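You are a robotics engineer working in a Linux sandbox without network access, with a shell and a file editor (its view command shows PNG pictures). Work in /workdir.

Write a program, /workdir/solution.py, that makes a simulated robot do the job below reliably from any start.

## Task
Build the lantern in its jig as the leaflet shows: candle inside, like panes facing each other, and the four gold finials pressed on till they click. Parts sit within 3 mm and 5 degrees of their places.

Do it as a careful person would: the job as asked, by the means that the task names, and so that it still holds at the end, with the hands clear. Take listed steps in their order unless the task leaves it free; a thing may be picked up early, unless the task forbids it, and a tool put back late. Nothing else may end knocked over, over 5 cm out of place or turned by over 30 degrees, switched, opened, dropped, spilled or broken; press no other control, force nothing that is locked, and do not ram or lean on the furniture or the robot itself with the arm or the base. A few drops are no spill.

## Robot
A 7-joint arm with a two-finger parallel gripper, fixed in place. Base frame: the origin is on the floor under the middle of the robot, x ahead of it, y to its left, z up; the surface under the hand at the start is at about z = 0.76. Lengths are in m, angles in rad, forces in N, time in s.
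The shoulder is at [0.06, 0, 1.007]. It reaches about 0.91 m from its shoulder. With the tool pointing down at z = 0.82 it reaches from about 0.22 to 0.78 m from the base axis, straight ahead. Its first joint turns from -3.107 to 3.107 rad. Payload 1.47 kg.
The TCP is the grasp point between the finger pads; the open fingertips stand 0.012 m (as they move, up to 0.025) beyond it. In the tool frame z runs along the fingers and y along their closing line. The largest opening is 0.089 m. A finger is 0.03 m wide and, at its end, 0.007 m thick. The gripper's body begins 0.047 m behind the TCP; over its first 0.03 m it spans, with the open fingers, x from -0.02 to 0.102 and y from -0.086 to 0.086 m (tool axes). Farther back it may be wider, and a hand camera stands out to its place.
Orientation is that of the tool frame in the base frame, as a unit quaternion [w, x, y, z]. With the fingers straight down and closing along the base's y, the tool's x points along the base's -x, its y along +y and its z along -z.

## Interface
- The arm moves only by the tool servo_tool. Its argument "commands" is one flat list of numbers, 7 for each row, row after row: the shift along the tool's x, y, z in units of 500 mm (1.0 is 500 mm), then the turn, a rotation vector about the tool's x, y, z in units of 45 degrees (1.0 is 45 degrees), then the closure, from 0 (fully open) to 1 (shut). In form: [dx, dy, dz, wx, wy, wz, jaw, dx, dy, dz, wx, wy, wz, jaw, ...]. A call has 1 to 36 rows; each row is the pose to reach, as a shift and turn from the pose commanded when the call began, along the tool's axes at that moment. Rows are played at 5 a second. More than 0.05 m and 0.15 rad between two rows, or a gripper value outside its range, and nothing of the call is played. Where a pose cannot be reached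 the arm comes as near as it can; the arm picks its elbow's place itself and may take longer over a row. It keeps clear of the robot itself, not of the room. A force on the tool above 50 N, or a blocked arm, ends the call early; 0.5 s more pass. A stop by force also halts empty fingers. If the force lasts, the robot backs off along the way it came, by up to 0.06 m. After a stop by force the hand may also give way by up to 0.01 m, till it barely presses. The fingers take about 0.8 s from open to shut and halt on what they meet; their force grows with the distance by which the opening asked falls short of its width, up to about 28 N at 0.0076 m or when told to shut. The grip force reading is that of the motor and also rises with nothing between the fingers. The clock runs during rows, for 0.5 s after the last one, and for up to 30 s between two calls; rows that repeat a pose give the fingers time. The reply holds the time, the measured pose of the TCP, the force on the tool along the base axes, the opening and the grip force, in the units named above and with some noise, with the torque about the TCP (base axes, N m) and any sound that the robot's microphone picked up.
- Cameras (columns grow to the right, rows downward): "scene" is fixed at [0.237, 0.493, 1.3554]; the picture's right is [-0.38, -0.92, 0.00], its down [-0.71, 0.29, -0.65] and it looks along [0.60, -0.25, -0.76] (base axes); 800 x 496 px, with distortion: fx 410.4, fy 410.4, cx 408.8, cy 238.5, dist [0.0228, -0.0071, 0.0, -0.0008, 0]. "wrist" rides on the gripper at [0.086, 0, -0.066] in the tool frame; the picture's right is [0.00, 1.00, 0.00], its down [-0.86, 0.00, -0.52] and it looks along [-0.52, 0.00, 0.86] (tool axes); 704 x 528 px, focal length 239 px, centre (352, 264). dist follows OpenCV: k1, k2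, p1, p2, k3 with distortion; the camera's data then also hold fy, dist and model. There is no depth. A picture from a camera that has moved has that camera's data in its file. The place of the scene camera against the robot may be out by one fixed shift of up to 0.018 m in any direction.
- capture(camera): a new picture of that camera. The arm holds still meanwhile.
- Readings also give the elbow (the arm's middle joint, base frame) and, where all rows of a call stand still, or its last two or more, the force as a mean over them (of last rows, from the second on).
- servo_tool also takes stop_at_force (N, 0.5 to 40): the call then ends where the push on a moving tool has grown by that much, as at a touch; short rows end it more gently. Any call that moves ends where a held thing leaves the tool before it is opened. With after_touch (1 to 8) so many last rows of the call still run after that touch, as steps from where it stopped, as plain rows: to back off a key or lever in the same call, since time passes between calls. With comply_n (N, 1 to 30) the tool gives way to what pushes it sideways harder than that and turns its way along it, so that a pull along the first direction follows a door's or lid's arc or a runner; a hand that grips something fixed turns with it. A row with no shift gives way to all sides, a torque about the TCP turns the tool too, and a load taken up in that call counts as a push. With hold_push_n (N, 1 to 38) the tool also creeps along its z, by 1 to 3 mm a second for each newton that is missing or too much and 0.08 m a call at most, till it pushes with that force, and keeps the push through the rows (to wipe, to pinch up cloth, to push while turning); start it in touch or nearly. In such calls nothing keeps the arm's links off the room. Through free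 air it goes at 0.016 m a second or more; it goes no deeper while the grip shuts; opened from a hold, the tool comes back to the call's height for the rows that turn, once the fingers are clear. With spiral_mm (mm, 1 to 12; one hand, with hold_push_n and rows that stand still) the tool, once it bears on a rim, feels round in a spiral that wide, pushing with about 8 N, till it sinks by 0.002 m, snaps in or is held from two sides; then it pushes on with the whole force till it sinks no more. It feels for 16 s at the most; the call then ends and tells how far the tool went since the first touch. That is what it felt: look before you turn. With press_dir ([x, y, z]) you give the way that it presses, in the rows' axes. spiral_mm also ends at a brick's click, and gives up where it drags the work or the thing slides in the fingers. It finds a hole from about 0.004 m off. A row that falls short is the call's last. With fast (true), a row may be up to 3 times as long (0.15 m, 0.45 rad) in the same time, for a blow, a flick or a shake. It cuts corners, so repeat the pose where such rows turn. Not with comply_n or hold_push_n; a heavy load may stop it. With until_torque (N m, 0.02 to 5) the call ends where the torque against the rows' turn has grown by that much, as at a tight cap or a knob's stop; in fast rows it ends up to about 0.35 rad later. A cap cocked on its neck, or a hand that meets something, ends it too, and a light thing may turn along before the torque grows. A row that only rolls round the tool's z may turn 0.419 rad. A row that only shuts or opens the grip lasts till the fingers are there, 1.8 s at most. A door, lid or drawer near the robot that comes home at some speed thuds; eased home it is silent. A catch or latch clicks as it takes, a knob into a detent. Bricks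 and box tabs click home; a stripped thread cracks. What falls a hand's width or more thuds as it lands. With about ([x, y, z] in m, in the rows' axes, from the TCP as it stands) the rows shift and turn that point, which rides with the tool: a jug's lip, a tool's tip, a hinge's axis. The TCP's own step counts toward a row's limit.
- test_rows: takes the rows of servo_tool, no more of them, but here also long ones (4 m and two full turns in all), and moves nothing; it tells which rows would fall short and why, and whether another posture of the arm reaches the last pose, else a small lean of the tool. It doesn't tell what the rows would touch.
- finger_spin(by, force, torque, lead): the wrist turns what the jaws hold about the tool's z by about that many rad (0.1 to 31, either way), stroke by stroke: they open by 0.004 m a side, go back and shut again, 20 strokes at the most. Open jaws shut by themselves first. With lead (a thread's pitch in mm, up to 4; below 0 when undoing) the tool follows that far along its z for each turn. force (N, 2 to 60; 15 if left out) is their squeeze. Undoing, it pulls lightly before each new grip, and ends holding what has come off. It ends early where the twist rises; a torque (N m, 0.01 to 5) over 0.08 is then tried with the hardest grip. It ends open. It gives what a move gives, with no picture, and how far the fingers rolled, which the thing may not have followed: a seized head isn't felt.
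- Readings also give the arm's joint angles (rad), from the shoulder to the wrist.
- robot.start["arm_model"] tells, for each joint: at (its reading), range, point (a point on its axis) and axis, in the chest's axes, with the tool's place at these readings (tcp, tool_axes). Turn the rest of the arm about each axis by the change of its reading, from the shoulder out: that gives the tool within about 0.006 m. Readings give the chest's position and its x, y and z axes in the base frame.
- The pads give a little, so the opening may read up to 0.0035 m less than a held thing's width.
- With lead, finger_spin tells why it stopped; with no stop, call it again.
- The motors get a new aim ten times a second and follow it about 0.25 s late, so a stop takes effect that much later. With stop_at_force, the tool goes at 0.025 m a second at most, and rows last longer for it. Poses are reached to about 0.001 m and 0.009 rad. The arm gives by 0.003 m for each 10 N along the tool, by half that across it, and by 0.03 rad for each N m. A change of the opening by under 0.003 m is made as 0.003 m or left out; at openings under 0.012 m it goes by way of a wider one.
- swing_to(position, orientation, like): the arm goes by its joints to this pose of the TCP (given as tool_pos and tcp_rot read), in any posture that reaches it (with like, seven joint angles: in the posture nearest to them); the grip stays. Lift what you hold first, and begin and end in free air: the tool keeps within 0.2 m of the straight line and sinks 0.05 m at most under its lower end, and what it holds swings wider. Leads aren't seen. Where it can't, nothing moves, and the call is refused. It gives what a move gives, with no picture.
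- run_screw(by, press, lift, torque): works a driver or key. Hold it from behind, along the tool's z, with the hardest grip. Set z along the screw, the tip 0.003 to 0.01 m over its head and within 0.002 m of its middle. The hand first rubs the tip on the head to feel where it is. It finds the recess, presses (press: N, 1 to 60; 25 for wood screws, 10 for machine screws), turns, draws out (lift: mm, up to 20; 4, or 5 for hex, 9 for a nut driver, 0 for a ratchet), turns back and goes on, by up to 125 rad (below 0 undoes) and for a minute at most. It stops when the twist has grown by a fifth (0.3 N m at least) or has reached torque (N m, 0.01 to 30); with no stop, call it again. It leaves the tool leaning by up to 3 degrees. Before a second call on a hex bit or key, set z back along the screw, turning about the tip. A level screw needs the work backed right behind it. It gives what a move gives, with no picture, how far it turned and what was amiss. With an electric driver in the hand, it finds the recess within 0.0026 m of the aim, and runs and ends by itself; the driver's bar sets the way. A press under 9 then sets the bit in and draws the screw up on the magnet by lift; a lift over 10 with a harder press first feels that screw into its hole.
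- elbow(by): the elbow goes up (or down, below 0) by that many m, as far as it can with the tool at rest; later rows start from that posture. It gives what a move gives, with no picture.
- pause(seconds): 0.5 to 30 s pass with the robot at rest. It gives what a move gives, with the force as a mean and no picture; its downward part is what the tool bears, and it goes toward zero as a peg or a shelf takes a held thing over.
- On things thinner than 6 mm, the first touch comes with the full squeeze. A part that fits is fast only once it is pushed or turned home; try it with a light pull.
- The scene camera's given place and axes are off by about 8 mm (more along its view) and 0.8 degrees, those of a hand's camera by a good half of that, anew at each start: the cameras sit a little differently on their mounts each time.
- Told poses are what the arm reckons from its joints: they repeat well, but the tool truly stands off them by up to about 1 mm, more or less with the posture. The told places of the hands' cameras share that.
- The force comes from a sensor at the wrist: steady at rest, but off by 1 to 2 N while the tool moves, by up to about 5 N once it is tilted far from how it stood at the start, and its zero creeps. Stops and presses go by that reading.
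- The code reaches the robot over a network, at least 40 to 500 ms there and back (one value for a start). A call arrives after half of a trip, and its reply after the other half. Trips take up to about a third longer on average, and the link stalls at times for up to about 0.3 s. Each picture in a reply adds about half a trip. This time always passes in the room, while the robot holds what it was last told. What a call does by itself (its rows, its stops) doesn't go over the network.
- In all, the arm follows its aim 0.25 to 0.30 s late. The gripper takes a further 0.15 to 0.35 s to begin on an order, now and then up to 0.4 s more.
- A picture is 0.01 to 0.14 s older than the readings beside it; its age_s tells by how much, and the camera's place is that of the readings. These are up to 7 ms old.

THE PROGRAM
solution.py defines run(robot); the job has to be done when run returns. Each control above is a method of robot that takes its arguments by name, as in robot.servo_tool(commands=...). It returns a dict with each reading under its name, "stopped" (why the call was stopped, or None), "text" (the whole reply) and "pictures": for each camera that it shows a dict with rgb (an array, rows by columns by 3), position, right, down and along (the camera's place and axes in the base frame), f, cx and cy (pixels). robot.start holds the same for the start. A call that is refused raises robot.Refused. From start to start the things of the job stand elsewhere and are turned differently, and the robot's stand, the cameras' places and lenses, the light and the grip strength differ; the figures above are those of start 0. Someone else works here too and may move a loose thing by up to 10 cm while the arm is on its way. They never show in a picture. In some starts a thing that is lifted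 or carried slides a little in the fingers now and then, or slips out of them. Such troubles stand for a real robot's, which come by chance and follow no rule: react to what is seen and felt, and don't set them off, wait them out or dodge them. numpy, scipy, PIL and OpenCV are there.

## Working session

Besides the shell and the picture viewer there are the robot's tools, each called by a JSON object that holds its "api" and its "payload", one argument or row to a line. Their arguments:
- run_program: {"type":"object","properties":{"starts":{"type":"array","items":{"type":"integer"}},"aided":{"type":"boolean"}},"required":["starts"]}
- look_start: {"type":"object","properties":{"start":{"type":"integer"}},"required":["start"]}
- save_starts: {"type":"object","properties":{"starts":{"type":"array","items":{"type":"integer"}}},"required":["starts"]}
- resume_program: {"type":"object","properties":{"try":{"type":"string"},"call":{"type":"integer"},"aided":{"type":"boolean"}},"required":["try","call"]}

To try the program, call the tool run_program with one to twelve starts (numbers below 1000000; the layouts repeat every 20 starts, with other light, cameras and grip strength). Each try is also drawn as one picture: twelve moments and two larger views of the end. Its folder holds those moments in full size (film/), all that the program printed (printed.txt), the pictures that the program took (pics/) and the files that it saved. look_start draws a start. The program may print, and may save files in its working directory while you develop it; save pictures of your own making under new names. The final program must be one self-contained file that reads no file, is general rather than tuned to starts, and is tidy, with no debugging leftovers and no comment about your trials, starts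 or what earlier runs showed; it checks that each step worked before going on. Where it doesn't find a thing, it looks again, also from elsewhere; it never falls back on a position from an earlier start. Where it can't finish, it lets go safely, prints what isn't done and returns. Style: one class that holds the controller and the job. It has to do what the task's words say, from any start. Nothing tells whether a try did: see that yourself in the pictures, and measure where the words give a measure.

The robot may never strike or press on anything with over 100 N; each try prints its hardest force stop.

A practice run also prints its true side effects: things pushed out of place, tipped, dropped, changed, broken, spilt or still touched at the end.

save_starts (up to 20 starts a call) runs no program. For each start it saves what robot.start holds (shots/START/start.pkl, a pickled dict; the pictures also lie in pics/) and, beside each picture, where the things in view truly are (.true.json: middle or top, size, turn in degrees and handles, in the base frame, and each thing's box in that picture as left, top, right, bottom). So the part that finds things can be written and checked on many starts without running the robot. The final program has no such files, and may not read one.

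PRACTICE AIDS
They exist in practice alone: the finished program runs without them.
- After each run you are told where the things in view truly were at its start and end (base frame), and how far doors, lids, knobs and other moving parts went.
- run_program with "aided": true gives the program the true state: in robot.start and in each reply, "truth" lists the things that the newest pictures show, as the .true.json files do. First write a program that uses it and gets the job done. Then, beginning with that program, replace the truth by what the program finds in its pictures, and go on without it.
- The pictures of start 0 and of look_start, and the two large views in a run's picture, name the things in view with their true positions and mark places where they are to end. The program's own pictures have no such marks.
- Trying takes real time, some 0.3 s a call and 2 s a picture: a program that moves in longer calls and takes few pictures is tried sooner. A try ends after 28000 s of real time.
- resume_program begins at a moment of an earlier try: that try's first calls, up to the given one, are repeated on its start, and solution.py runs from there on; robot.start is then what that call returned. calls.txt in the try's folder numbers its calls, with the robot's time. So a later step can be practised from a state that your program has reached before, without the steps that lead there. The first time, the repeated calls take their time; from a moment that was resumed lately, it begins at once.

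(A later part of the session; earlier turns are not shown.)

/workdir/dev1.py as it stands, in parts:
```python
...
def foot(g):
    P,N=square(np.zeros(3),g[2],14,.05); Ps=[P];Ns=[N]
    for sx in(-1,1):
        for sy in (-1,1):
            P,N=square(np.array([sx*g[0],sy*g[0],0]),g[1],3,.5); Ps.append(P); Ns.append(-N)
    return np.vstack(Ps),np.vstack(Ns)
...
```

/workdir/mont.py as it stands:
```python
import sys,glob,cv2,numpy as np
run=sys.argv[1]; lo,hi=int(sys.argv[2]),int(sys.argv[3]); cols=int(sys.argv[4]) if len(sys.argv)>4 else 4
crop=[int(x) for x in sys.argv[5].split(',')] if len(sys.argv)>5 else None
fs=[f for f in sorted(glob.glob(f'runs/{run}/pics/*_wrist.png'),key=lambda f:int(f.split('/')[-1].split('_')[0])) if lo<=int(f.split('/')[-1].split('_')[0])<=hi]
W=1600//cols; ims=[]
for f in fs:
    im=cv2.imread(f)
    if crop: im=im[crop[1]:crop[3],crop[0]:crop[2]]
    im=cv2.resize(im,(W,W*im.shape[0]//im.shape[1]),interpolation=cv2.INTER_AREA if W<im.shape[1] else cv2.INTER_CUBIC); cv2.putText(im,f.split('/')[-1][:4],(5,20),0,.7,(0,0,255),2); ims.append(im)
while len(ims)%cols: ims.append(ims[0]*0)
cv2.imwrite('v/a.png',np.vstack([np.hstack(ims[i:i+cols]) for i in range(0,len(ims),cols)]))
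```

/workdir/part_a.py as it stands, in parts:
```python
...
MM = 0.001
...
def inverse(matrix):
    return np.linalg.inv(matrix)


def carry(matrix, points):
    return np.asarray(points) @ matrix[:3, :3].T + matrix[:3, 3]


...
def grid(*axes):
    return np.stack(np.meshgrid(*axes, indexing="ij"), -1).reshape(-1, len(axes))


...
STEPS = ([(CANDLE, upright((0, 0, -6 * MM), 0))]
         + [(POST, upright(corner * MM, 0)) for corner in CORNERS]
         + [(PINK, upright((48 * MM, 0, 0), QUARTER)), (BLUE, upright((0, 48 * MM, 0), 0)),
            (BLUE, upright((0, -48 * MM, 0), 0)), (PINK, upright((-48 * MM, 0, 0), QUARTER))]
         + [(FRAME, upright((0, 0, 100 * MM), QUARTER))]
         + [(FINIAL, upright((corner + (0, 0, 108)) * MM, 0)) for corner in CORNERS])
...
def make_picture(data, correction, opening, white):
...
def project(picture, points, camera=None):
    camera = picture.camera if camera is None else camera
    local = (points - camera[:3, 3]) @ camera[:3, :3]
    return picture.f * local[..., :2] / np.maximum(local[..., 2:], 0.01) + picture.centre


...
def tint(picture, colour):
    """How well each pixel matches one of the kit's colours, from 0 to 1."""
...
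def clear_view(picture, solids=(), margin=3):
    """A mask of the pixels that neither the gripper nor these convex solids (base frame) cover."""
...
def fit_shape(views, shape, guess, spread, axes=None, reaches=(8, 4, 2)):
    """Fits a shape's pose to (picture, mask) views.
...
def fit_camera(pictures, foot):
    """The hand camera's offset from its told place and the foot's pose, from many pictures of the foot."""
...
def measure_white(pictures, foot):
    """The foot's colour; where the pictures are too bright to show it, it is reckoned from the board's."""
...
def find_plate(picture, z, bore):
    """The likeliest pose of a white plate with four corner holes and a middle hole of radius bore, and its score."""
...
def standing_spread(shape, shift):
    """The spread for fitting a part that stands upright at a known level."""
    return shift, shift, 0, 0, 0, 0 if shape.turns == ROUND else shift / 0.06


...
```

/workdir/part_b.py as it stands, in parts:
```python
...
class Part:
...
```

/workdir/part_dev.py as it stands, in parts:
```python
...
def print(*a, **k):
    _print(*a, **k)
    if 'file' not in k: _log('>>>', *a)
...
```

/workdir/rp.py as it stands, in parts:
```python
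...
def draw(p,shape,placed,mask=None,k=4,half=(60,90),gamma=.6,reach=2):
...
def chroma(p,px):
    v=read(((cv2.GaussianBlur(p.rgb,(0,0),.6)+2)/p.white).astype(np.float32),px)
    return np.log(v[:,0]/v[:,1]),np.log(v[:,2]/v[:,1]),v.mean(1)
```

View /workdir/v/a.png

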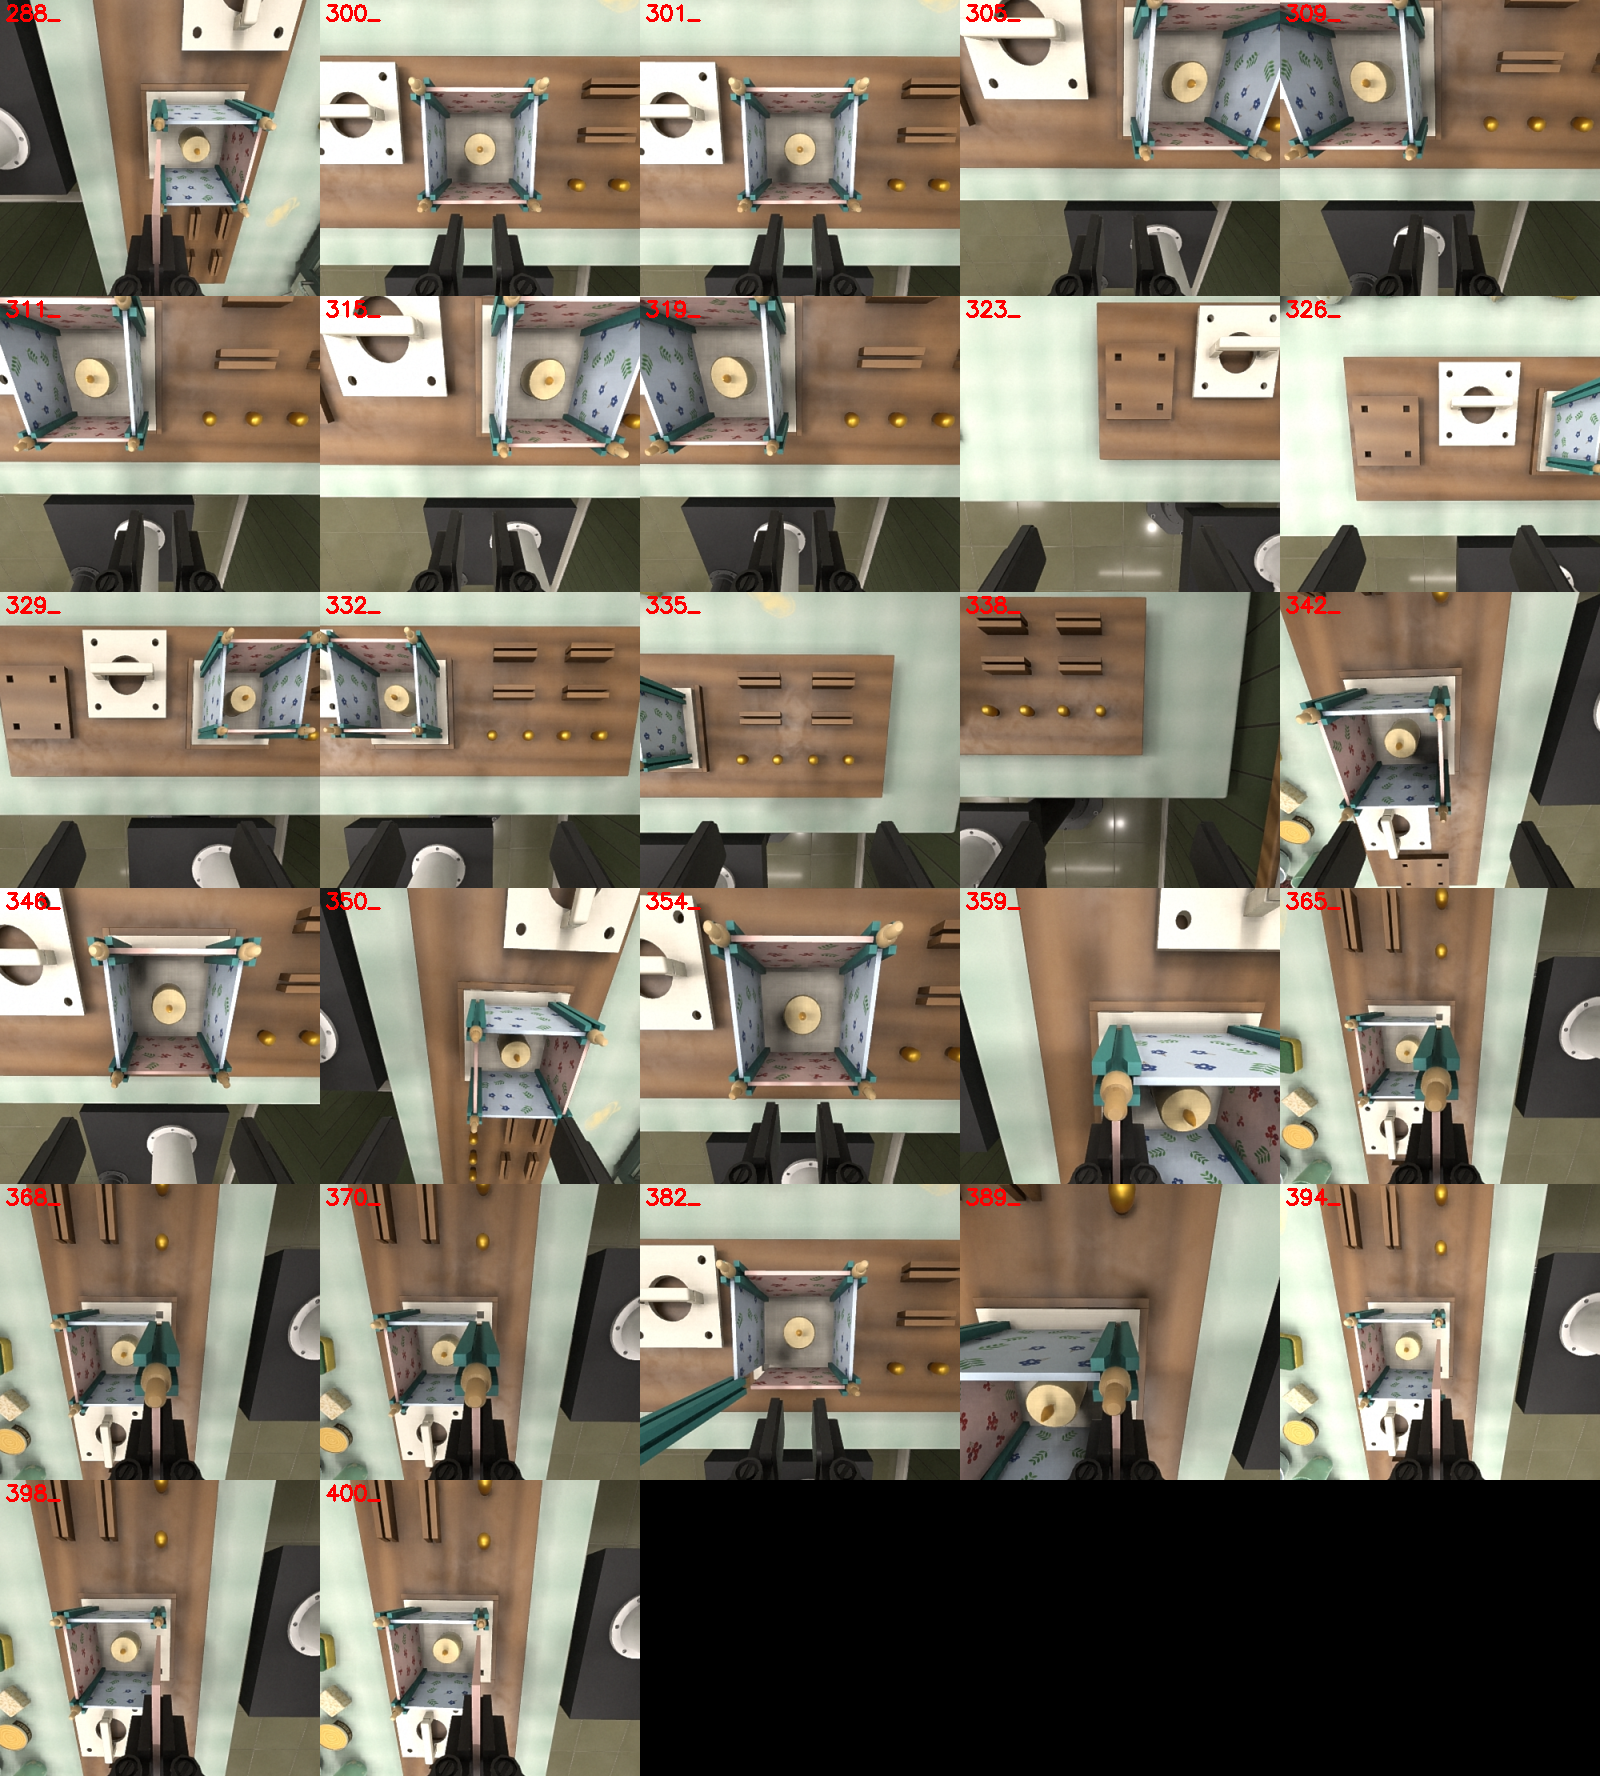

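```bash
cd /workdir && cat rs.py; cat rp.py | head -60; cat runs/024_start209/calls.txt | tail -5; ls runs/024_start209/pics | grep png | tr '\n' ' '
```

```text
"""replay of examine calls"""
from rp import *
import importlib.util
src=open('part_a.py').read()+open('part_b.py').read()
import types; M=types.ModuleType('M'); sys.modules['M']=M; exec(compile(src,'M','exec'),M.__dict__)
SH={s.name:s for s in (M.CANDLE,M.POST,M.PINK,M.BLUE,M.FRAME,M.FINIAL)}
OFF={'candle': .032, 'post': .0525, 'pink pane': .048, 'blue pane': .048, 'top frame': .022, 'finial': .0105}
class Dummy:
    start=dict(tool_pos=[0,0,0],tcp_rot=[1,0,0,0])
def builder(st):
    b=M.LanternBuilder(Dummy()); b.correction,b.foot,b.white,b.opening=st['correction'],st['foot'],st['white'],st['opening']
    b.loose=[M.Part(SH[n],p) for n,p in st['loose']]; b.built=[M.Part(SH[n],p) for n,p in st['built']]; b.steps_left=list(M.STEPS[14-st['left']:]); return b
def examines(name):
    r=Run(name); S=pickle.load(open(f'runs/{name}/states.pkl','rb'))
    for k,(what,n,st,a) in enumerate(S):
        if what!='examine': continue
        end=S[k+1][1] if k+1<len(S) else len(r.calls)
        caps=[i for i in r.caps if n<i<=min(end,n+16)][:3]
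        if len(caps)<3: continue
        b=builder(st); shape=SH[a[0]]
        yield r,b,shape,a[1],caps
def true(r,caps,shape,P):
    T=[t for i in caps for t in r.calls[i-1][2].get('truth',[]) if all(w in t['name'] for w in shape.name.split())]
    c=carry(P,(0,0,OFF[shape.name]))
    if not T: return None,None
    t=min(T,key=lambda t:np.linalg.norm(t['centre']-c)); return (c-t['centre'])*1e3,t
def wire(p,shape,P,im=None,col=(255,0,0)):
    im=p.rgb.clip(0,255).astype(np.uint8).copy() if im is None else im
    for s in shape.solids:
        cv2.polylines(im,[cv2.convexHull(np.round(16*project(p,carry(P,s))).astype(np.int32))],True,col,1,cv2.LINE_AA,4)
    return im
"""offline helpers on a recorded run"""
import pickle,cv2,numpy as np,re,sys,time
from part_a import *
from mont import mont,crop
np.set_printoptions(linewidth=200,suppress=True,precision=2)
class Run:
    def __init__(s,name):
        s.name=name; s.calls=pickle.load(open(f'runs/{name}/calls.pkl','rb'))
        s.caps=[i+1 for i,c in enumerate(s.calls) if c[0]=='capture']
        import glob; s.files=dict(zip(s.caps,sorted(glob.glob(f'runs/{name}/pics/*_wrist.png'),key=lambda f:int(f.split('/')[-1].split('_')[0]))[1:]))
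        s.c=np.eye(4); s.white=None
        ps=[s.pic(i) for i in s.caps[1:8]]
        sc,P=find_plate(s.pic(s.caps[0]),.822,0)
        s.c,s.foot,s.share=fit_camera(ps,P)
        pts=carry(s.foot,grid((-.035,.035),np.linspace(-.035,.035,9),(0,)))
        s.white=measure_white(ps,s.foot)
    def rgb(s,i): return np.ascontiguousarray(cv2.imread(s.files[i])[:,:,::-1])
    def reading(s,i): return [c[2] for c in s.calls[:i] if 'grip_width' in c[2]][-1]
    def pic(s,i):
        d=dict(s.calls[i-1][2]['pictures']['wrist']); d['rgb']=s.rgb(i)
        return make_picture(d,s.c,s.reading(i)['grip_width'],s.white)
    def truth(s,i):
        K={'battery candle':(CANDLE,.032),'grooved post':(POST,.0525),'pink lantern pane':(PINK,.048),'blue lantern pane':(BLUE,.048),'lantern top frame':(FRAME,.022),'gilt finial':(FINIAL,.0105),'lantern foot':(FOOT,-.011)}
        return [(K[t['name']][0],upright(np.array(t['centre'])-[0,0,K[t['name']][1]+.001],t['yaw']*DEG)) for t in s.calls[i-1][2].get('truth',[]) if t['name'] in K]
    def near(s,i,shape):
        p=s.pic(i); return min([P for k,P in s.truth(i) if k is shape],key=lambda P:apart(P,p.tool))
def draw(p,shape,placed,mask=None,k=4,half=(60,90),gamma=.6,reach=2):
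    c=project(p,carry(placed,np.vstack(shape.solids))).mean(0)
    x0,y0=int(np.clip(c[0]-half[0],0,704-2*half[0])),int(np.clip(c[1]-half[1],0,528-2*half[1]))
    if mask is None: mask=clear_view(p)
    rgb=(255*(p.rgb/255)**gamma); rgb[...,2]+=40*(1-mask)
    im=crop(rgb.clip(0,255).astype(np.uint8),(x0,y0,x0+2*half[0],y0+2*half[1]),k).copy()
    f=lambda q:tuple(int(v) for v in np.round((q-(x0,y0)+.5)*k-.5))
    for col,s in shape.outlines:
        pts,n=outline(p,placed,s)
        for q in project(p,carry(placed,pts)): cv2.circle(im,f(q),1,(255,0,0),-1)
    if shape.rim is not None:
        for q in project(p,carry(placed,shape.rim[:,:3])): cv2.circle(im,f(q),1,(255,0,0),-1)
    pairs,_=match_edges(p,mask,shape,placed,reach)
    for q in pairs[:,3:5]: cv2.circle(im,f(q),1,(0,255,0),-1)
    return im
def chroma(p,px):
    v=read(((cv2.GaussianBlur(p.rgb,(0,0),.6)+2)/p.white).astype(np.float32),px)
    return np.log(v[:,0]/v[:,1]),np.log(v[:,2]/v[:,1]),v.mean(1)
183 297.4 s test_rows
184 297.4 s test_rows
185 297.5 s test_rows
186 297.5 s test_rows
187 298.7 s servo_tool
000_scene.png 000_wrist.png 005_wrist.png 008_wrist.png 011_wrist.png 013_wrist.png 016_wrist.png 018_wrist.png 022_wrist.png 025_wrist.png 031_wrist.png 034_wrist.png 038_wrist.png 041_wrist.png 045_wrist.png 048_wrist.png 052_wrist.png 057_wrist.png 063_wrist.png 068_wrist.png 074_wrist.png 079_wrist.png 084_wrist.png 090_wrist.png 095_wrist.png 101_wrist.png 106_wrist.png 110_wrist.png 116_wrist.png 121_wrist.png 127_wrist.png 132_wrist.png 136_wrist.png 143_wrist.png 146_wrist.png 151_wrist.png 155_wrist.png 158_wrist.png 162_wrist.png 165_wrist.png 168_wrist.png 171_wrist.png 175_wrist.png 179_wrist.png 184_wrist.png 192_wrist.png 197_wrist.png 202_wrist.png 207_wrist.png 212_wrist.png 
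```

```bash
cd /workdir && mv mont.py mt.py && grep -h "mont(" t3*.py | head -5; ls __pycache__; cat > mont.py <<'E'
import cv2,numpy as np
def crop(im,b,k=1): return cv2.resize(im[b[1]:b[3],b[0]:b[2]],None,fx=k,fy=k,interpolation=cv2.INTER_CUBIC)
def mont(ims,cols=3,path='v/a.png'):
    if isinstance(cols,str): cols,path=(path if isinstance(path,int) else 3),cols
    h=max(i.shape[0] for i in ims); w=max(i.shape[1] for i in ims)
    ims=[np.pad(i,((0,h-i.shape[0]),(0,w-i.shape[1]),(0,0))) for i in ims]
    while len(ims)%cols: ims.append(ims[0]*0)
    cv2.imwrite(path,np.vstack([np.hstack(ims[i:i+cols]) for i in range(0,len(ims),cols)])[:,:,::-1])
E
cat > rj.py <<'E'
"""a run from its json pictures alone"""
from rs import *
import glob,json
class JRun:
    def __init__(s,name):
        s.files={int(f.split('/')[-1].split('_')[0]):f for f in glob.glob(f'runs/{name}/pics/*_wrist.png')}
        s.caps=sorted(s.files)[1:]; s.c=np.eye(4); s.white=None
        ps=[s.pic(i) for i in s.caps[1:8]]
        s.c,s.foot,s.share=fit_camera(ps,find_plate(s.pic(s.caps[0]),.822,0)[1]); s.white=measure_white(ps,s.foot)
    def pic(s,i,opening=.0887):
        d=json.load(open(s.files[i][:-3]+'json')); d['rgb']=np.ascontiguousarray(cv2.imread(s.files[i])[:,:,::-1])
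        return make_picture(d,s.c,opening,s.white)
    def built(s,n): return [M.Part(sh,s.foot@p) for sh,p in M.STEPS[:n]]
E
cat > t40.py <<'E'
from rj import *
r=JRun('024_start203'); print(r.white,r.share)
B=r.built(9); part=B[8]; ims=[]
for i in (301,305,309):
    p=r.pic(i,.018); mask=clear_view(p,[s for o in B[1:5] for s in o.solids])
    f=fit_shape([(p,mask)],part.shape,part.pose,standing_spread(part.shape,2*MM),reaches=(5,2)); print(i,f.share,f.matched,(inverse(part.pose)@f.pose)[:3,3]*1e3)
    ims.append(draw(p,part.shape,f.pose,mask,3,(90,70)))
    ims.append(crop((np.dstack([tint(p,'pink')]*3)*255).astype(np.uint8),(170,100,530,380),1.5))
    px=project(p,carry(part.pose,grid(np.linspace(-.03,.03,7),(0.0015,),(.02,.05,.08,.095))));print(np.array(chroma(p,px)).T.reshape(7,4,3).mean(0))
mont(ims,2)
E
python t40.py
```

```text
  mont(ims,4,'v/m.png')
mont(ims,3,'v/a.png')
mont(ims,5,'v/a.png')
mont(ims,3,'v/a.png')
mont(ims,3,'v/a.png')
solution.cpython-313.pyc
[258.2  244.92 221.32] 1.0
301 0.8 8 [ 0.   -0.57  0.  ]
[[ 0.15  0.03  0.42]
 [ 0.14  0.03  0.52]
 [ 0.1   0.04  0.71]
 [ 0.16 -0.04  0.58]]
305 0.2 2 [-0.   -0.54  0.  ]
[[ 0.16  0.02  0.4 ]
 [ 0.18  0.02  0.46]
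 [ 0.13  0.03  0.58]
 [ 0.11 -0.04  0.62]]
309 1.0 9 [-0.   -3.78  0.  ]
[[ 0.19  0.03  0.41]
 [ 0.18  0.01  0.47]
 [ 0.14  0.03  0.61]
 [ 0.08 -0.03  0.7 ]]
```

View /workdir/v/a.png

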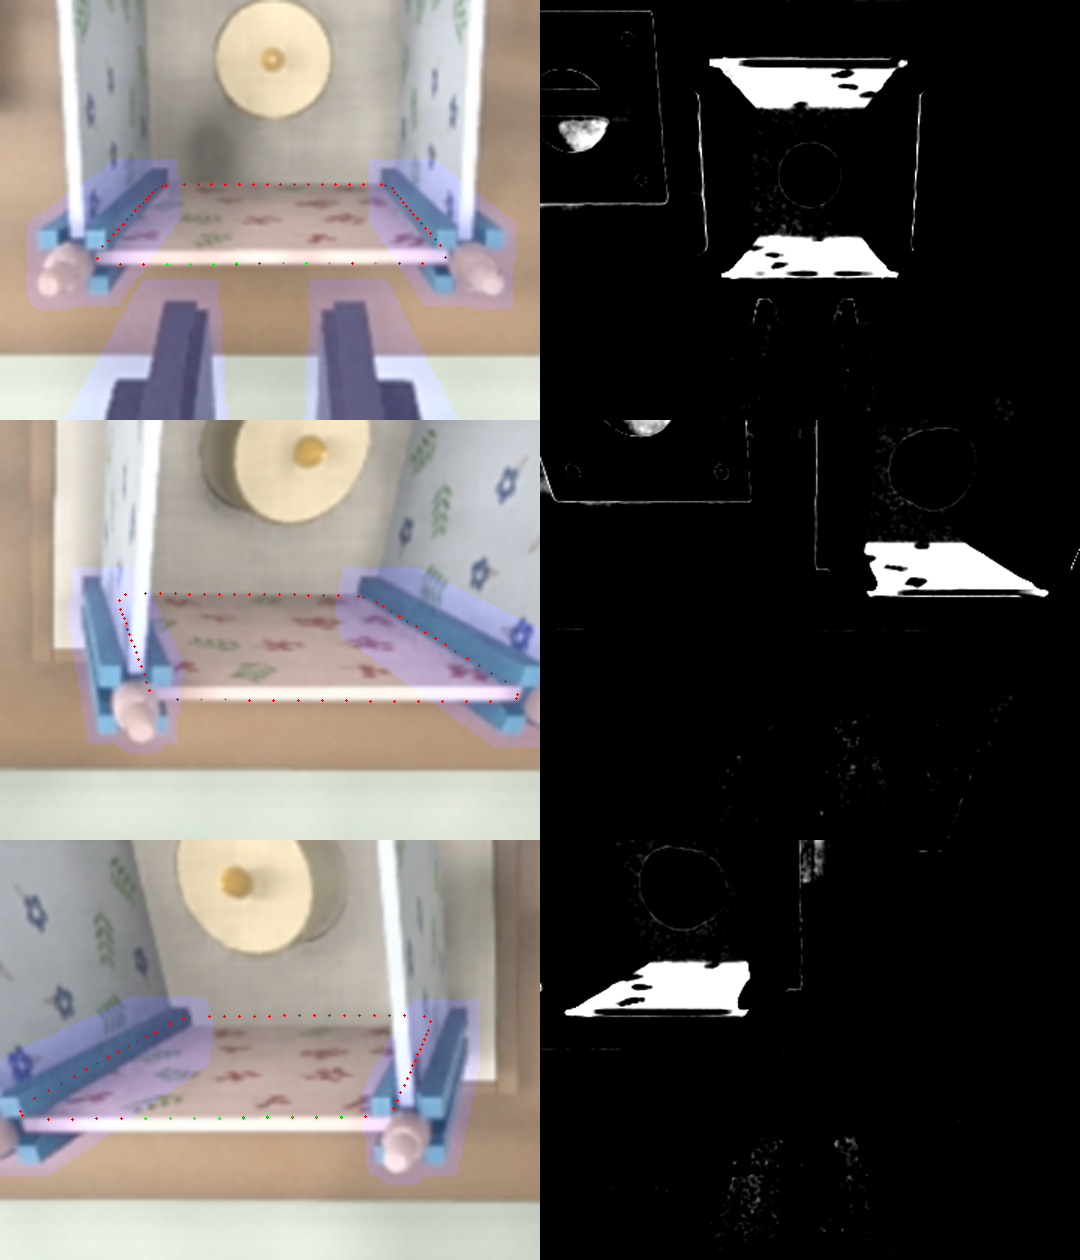

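```bash
cd /workdir && grep -H "FALLEN\|NO PLAN" runs/0{18,19,20,22,23}*/log.txt | cut -c6-170 | head -90; ls runs | tail -50 | tr '\n' ' '
```

```text
020_start64/log.txt:[638 t1024 p627] plan ==== post lean -45 pick 72 place 90 FALLEN pick tilt 46 w 16 tcp [22.9  0.  96.9] 
020_start64/log.txt:[942 t1477 p939] plan ==== pink pane NO PLAN 
020_start64/log.txt:[1069 t1696 p1068] plan ==== blue pane lean 90 pick -65 place 90 FALLEN pick tilt 1 w 86 tcp [ -0.  -11.9  86.2] 
020_start64/log.txt:[1146 t1823 p1145] plan ==== blue pane lean 90 pick 15 place 90 FALLEN pick tilt 0 w 86 tcp [ -0.  -11.9  86.2] 
020_start64/log.txt:[1192 t1886 p1191] plan ==== blue pane lean 90 pick 15 place 90 FALLEN pick tilt 1 w 86 tcp [ -0.  -11.9  86.2] 
020_start64/log.txt:[1238 t1950 p1237] plan ==== blue pane lean 90 pick 15 place 90 FALLEN pick tilt 1 w 86 tcp [ -0.  -11.9  86.2] 
020_start64/log.txt:[1297 t2041 p1296] plan ==== blue pane lean 90 pick 15 place 90 FALLEN pick tilt 0 w 86 tcp [ -0.  -11.9  86.2] 
020_start64/log.txt:[1307 t2056 p1301] plan ==== pink pane NO PLAN 
020_start64/log.txt:[1467 t2300 p1450] plan ==== top frame lean -15 pick 13 place 90 FALLEN pick tilt 19 w 14 tcp [ 3.2  0.  51.2] 
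020_start64/log.txt:[1542 t2422 p1542] plan ==== finial NO PLAN 
020_start64/log.txt:[1572 t2477 p1563] plan ==== finial NO PLAN 
020_start64/log.txt:[1603 t2528 p1595] plan ==== finial NO PLAN 
020_start64/log.txt:[1652 t2601 p1652] plan ==== finial NO PLAN 
020_start64/log.txt:[1652 t2601 p1652] plan ==== finial NO PLAN 
020_start65/log.txt:[90 t147 p90] plan ==== candle NO PLAN 
020_start65/log.txt:[277 t483 p276] plan ==== pink pane lean 0 pick -55 place -0 FALLEN pick tilt 4 w 86 tcp [ 0.  -0.  86.1] 
020_start65/log.txt:[385 t680 p384] plan ==== blue pane lean 15 pick 2 place -0 FALLEN pick tilt 21 w 3 tcp [ -6.3   0.  101.1] 
023_start78/log.txt:[160 t316 p160] plan ==== post NO PLAN 
023_start78/log.txt:[182 t366 p182] plan ==== post NO PLAN 
023_start79/log.txt:[319 t577 p319] plan ==== pink pane NO PLAN 
023_start79/log.txt:[319 t577 p319] plan ==== pink pane NO PLAN 
023_start79/log.txt:[467 t790 p427] plan ==== blue pane NO PLAN 
023_start79/log.txt:[468 t790 p427] plan ==== blue pane lean 90 pick 0 place 90 FALLEN pick tilt 0 w 86 tcp [ -0.  -11.9  86.2] 
023_start79/log.txt:[499 t870 p498] plan ==== pink pane lean -30 pick 94 place -0 FALLEN pick tilt 40 w 86 tcp [-0.   5.9 87.8] 
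023_start80/log.txt:[302 t527 p302] plan ==== blue pane NO PLAN 
023_start80/log.txt:[302 t527 p302] plan ==== blue pane NO PLAN 
023_start80/log.txt:[403 t705 p403] plan ==== finial NO PLAN 
023_start80/log.txt:[432 t756 p424] plan ==== finial NO PLAN 
023_start80/log.txt:[484 t831 p483] plan ==== finial lean -90 pick 62 place -30 FALLEN pick tilt 8 w 18 tcp [20.3  0.  16. ] 
023_start81/log.txt:[256 t433 p255] plan ==== pink pane lean 0 pick -30 place -0 FALLEN pick tilt 16 w 86 tcp [-0.   0.  90.1] 
023_start81/log.txt:[394 t674 p391] plan ==== pink pane NO PLAN 
023_start81/log.txt:[394 t674 p391] plan ==== pink pane NO PLAN 
023_start82/log.txt:[168 t268 p167] plan ==== post lean 75 pick 133 place -0 FALLEN pick tilt 15 w 16 tcp [-23.5   0.   92.3] 
023_start82/log.txt:[319 t543 p318] plan ==== pink pane lean -45 pick 0 place -0 FALLEN pick tilt 17 w 86 tcp [ 0.  11.2 80. ] 
023_start83/log.txt:[304 t518 p276] plan ==== post NO PLAN 
023_start84/log.txt:[186 t342 p185] plan ==== post lean 75 pick -65 place 0 FALLEN pick tilt 15 w 16 tcp [-19.6   0.   79.3] 
023_start84/log.txt:[308 t594 p308] plan ==== pink pane NO PLAN 
023_start84/log.txt:[311 t594 p308] plan ==== pink pane NO PLAN 
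023_start84/log.txt:[450 t881 p450] plan ==== pink pane NO PLAN 
023_start84/log.txt:[451 t881 p450] plan ==== pink pane lean 60 pick 55 place 0 FALLEN pick tilt 25 w 86 tcp [-0.  -6.8 98.9] 
023_start85/log.txt:[162 t280 p160] plan ==== post lean -75 pick 75 place 90 FALLEN pick tilt 15 w 16 tcp [ 19.6   0.  103.3] 
023_start85/log.txt:[326 t562 p325] plan ==== blue pane lean 0 pick -18 place -0 FALLEN pick tilt 5 w 3 tcp [ 0.   0.  98.7] 
017_start58 017_start59 017_start60 017_start61 017_start62 017_start63 018_start59 019_start59 020_start64 020_start65 021_start66 021_start67 021_start68 021_start69 021_start70 021_start71 021_start72 021_start73 021_start74 021_start75 021_start76 021_start77 022_start78 022_start79 022_start80 022_start81 022_start82 022_start83 022_start84 022_start85 023_start78 023_start79 023_start80 023_start81 023_start82 023_start83 023_start84 023_start85 024_start200 024_start201 024_start202 024_start203 024_start204 024_start205 024_start206 024_start207 024_start208 024_start209 024_start210 024_start211 
```

```bash
cd /workdir && python mt.py 024_start209 132 212 4
```

```text
(no output)
```

View /workdir/v/a.png

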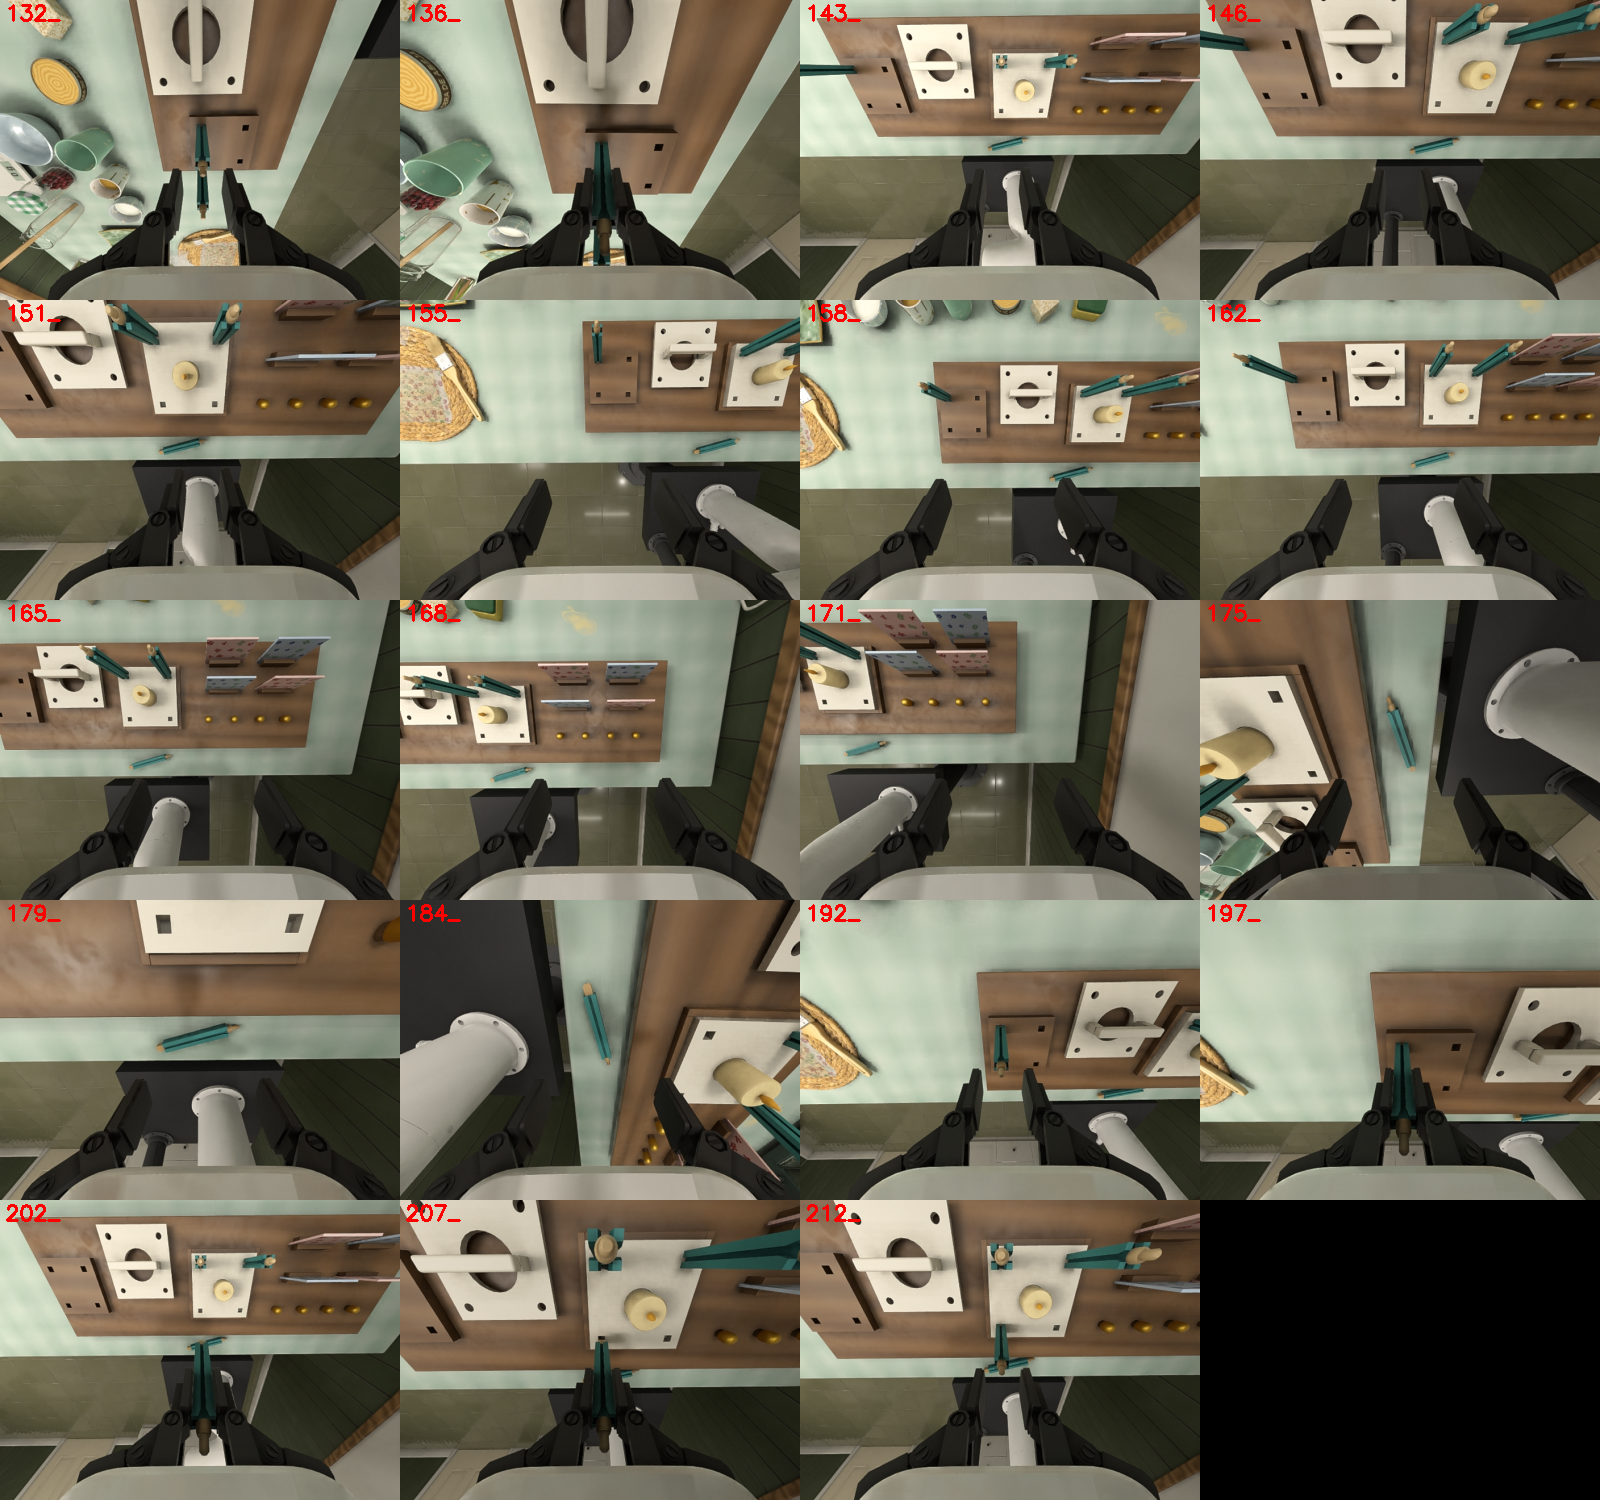

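```bash
cd /workdir && awk '/blue pane lean 90 pick -65/{f=1} f{print; if(++n>44) exit}' runs/020_start64/log.txt | cut -c1-200; echo ======; awk '/blue pane lean 90 pick 0/{f=1} f{print; if(++n>24) exit}' runs/023_start79/log.txt | cut -c1-200
```

```text
[1069 t1696 p1068] plan ==== blue pane lean 90 pick -65 place 90 FALLEN pick tilt 1 w 86 tcp [ -0.  -11.9  86.2] 
      fit blue pane d [ 0.3 -0.   0. ] [ 0. -0. -0.] n 18 s 0.56
[1074 t1709 p1074] measure_fallen ERR [-8.4  2.4 -0.3] true yaw 115.0 tilt 90 joints [0.628, 0.885, -1.499, 1.901, 0.925, 1.285, -0.024] 
>>> Trying again: the blue pane is not in the fingers.
[1080 t1724 p1078] recover  
      fit blue pane d [ 0. -0.  0.] [0. 0. 0.] n 0 s 0.00
[1081 t1724 p1081] shows False ERR [ -1.4 -96.   -1.4] true yaw 0.0 tilt 0 
      fit blue pane d [ 0. -0.  0.] [0. 0. 0.] n 0 s 0.00
[1085 t1729 p1085] shows False ERR [ -1.4 -96.   -1.4] true yaw 0.0 tilt 0 
      fit blue pane d [ 0. -0.  0.] [0. 0. 0.] n 0 s 0.00
[1089 t1733 p1089] shows False ERR [ -1.4 -96.   -1.4] true yaw 0.0 tilt 0 
      fallen n 23 s 0.25 tilt 66
[1119 t1775 p1119] examine False spot [   9.7 -383.4  -22.5] ERR [-21.5  -2.4  -2.9] true yaw 105.0 tilt 90 
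      fallen n 36 s 0.40 tilt 92
[1132 t1799 p1132] examine False spot [  68.3 -403.9  -33.2] ERR [ 37.2 -22.7 -13.6] true yaw 105.0 tilt 90 
      fallen n 89 s 0.97 tilt 90
[1145 t1823 p1145] examine True spot [  10.  -436.8  -52.8] tilt 90 ERR [-0.8  1.   0.4] true yaw 105.0 tilt 90 
[1145 t1823 p1145] search  cpu 8
[1146 t1823 p1145] plan ==== blue pane lean 90 pick 15 place 90 FALLEN pick tilt 0 w 86 tcp [ -0.  -11.9  86.2] 
      fit blue pane d [0.3 0.  0. ] [ 0. -0. -0.] n 31 s 0.97
[1150 t1831 p1150] measure_fallen ERR [-0.7  0.8  0.4] true yaw 105.0 tilt 90 joints [0.316, 0.698, -1.093, 1.749, 0.684, 1.124, -1.264] 
>>> Trying again: the fingers met something on their way round the blue pane.
[1153 t1837 p1150] recover  
      fit blue pane d [ 0. -0.  0.] [0. 0. 0.] n 0 s 0.00
[1154 t1837 p1154] shows False ERR [ -1.4 -96.   -1.4] true yaw 0.0 tilt 0 
      fit blue pane d [ 0. -0.  0.] [0. 0. 0.] n 0 s 0.00
[1157 t1841 p1157] shows False ERR [ -1.4 -96.   -1.4] true yaw 0.0 tilt 0 
      fit blue pane d [ 0. -0.  0.] [0. 0. 0.] n 0 s 0.00
[1161 t1845 p1161] shows False ERR [ -1.4 -96.   -1.4] true yaw 0.0 tilt 0 
      fallen n 90 s 1.00 tilt 90
[1191 t1886 p1191] examine True spot [  -2.2 -363.8  -25.9] tilt 90 ERR [-0.6  0.5 -0.1] true yaw 105.0 tilt 90 
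[1191 t1886 p1191] search  cpu 4
[1192 t1886 p1191] plan ==== blue pane lean 90 pick 15 place 90 FALLEN pick tilt 1 w 86 tcp [ -0.  -11.9  86.2] 
      fit blue pane d [0.2 0.  0. ] [-0. -0. -0.] n 16 s 0.50
[1196 t1894 p1196] measure_fallen ERR [-0.5  0.4 -0.1] true yaw 105.0 tilt 90 joints [0.309, 0.754, -1.131, 1.703, 0.738, 1.196, -1.288] 
>>> Trying again: the fingers met something on their way round the blue pane.
[1199 t1900 p1196] recover  
      fit blue pane d [ 0. -0.  0.] [0. 0. 0.] n 0 s 0.00
[1200 t1900 p1200] shows False ERR [ -1.4 -96.   -1.4] true yaw 0.0 tilt 0 
      fit blue pane d [ 0. -0.  0.] [0. 0. 0.] n 0 s 0.00
[1203 t1905 p1203] shows False ERR [ -1.4 -96.   -1.4] true yaw 0.0 tilt 0 
      fit blue pane d [ 0. -0.  0.] [0. 0. 0.] n 0 s 0.00
[1207 t1909 p1207] shows False ERR [ -1.4 -96.   -1.4] true yaw 0.0 tilt 0 
      fallen n 90 s 1.00 tilt 90
[1237 t1950 p1237] examine True spot [   1.5 -359.   -23.3] tilt 90 ERR [-0.6  0.5 -0.1] true yaw 105.0 tilt 90 
======
[468 t790 p427] plan ==== blue pane lean 90 pick 0 place 90 FALLEN pick tilt 0 w 86 tcp [ -0.  -11.9  86.2] 
      fit blue pane d [-0. -0.  0.] [ 0. -0. -0.] n 19 s 0.56
[472 t813 p472] measure_fallen ERR [0.6 0.1 0.7] true yaw -90.0 tilt 90 joints [-0.182, 0.482, -0.51, 1.653, 0.255, 1.073, -0.77] 
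[477 t824 p476] take w 0.0866 
      fit blue pane d [0.  0.2 0.8] [-0.1 -0.1  0.1] n 22 s 0.96
[481 t833 p481] watch_load slide 0 [-86.2   0.   12.1] [-69.3 -69.3  69.1] ERR [ 0.2 -0.4  0.6] true yaw 0.0 tilt 179 
[482 t836 p481] descend h 135.0 F [0.5, 0.3, -1.2] T [0.13, -0.03, 0.06] 
      fit blue pane d [ 0.  -0.1  0. ] [-0.1 -0.  -0. ] n 22 s 0.96
[484 t837 p484] watch_load slide 0 [-86.2   0.1  11.9] [-69.4 -69.3  69.1] ERR [ 0.6 -0.6  0.9] true yaw 0.0 tilt 179 
      fit foot d [ 0. -0.  0.] [ 0.  0. -0.] n 0 s 0.00
      fit blue pane d [ 0.  -0.1 -0.1] [-0.1 -0.   0. ] n 22 s 0.96
[486 t839 p486] watch_load slide 0 [-86.2   0.1  11.9] [-69.5 -69.4  69. ] ERR [ 0.1 -0.1  0.2] true yaw 0.0 tilt 180 
      fit foot d [ 0. -0.  0.] [ 0.  0. -0.] n 0 s 0.00
[489 t852 p486] descend h 88.0 F [0.6, 0.3, -1.0] T [0.09, -0.02, 0.06] 
[491 t858 p486] descend h 47.3 F [0.9, 0.8, -0.2] T [0.12, -0.01, 0.12] STUCK 
[497 t870 p497] wedges False true tilts [0, 0, 0, 0] 
      fit blue pane d [ 0.  -0.3  0. ] [0.  0.  0.6] n 12 s 1.00
[498 t870 p498] shows True ERR [-0.1 -0.  -0.4] true yaw 0.0 tilt 180 
RESULT ok blue pane
[499 t870 p498] plan ==== pink pane lean -30 pick 94 place -0 FALLEN pick tilt 40 w 86 tcp [-0.   5.9 87.8] 
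      fit pink pane d [ 0.1  0.  -0. ] [ 0. -0.  0.] n 20 s 0.59
[503 t879 p503] measure_fallen ERR [-0.4 -0.1 -0. ] true yaw 4.0 tilt 71 joints [-0.637, 0.688, -0.03, 1.358, 0.497, 1.627, -2.409] 
>>> calls 505 t 885.2 real 894
```

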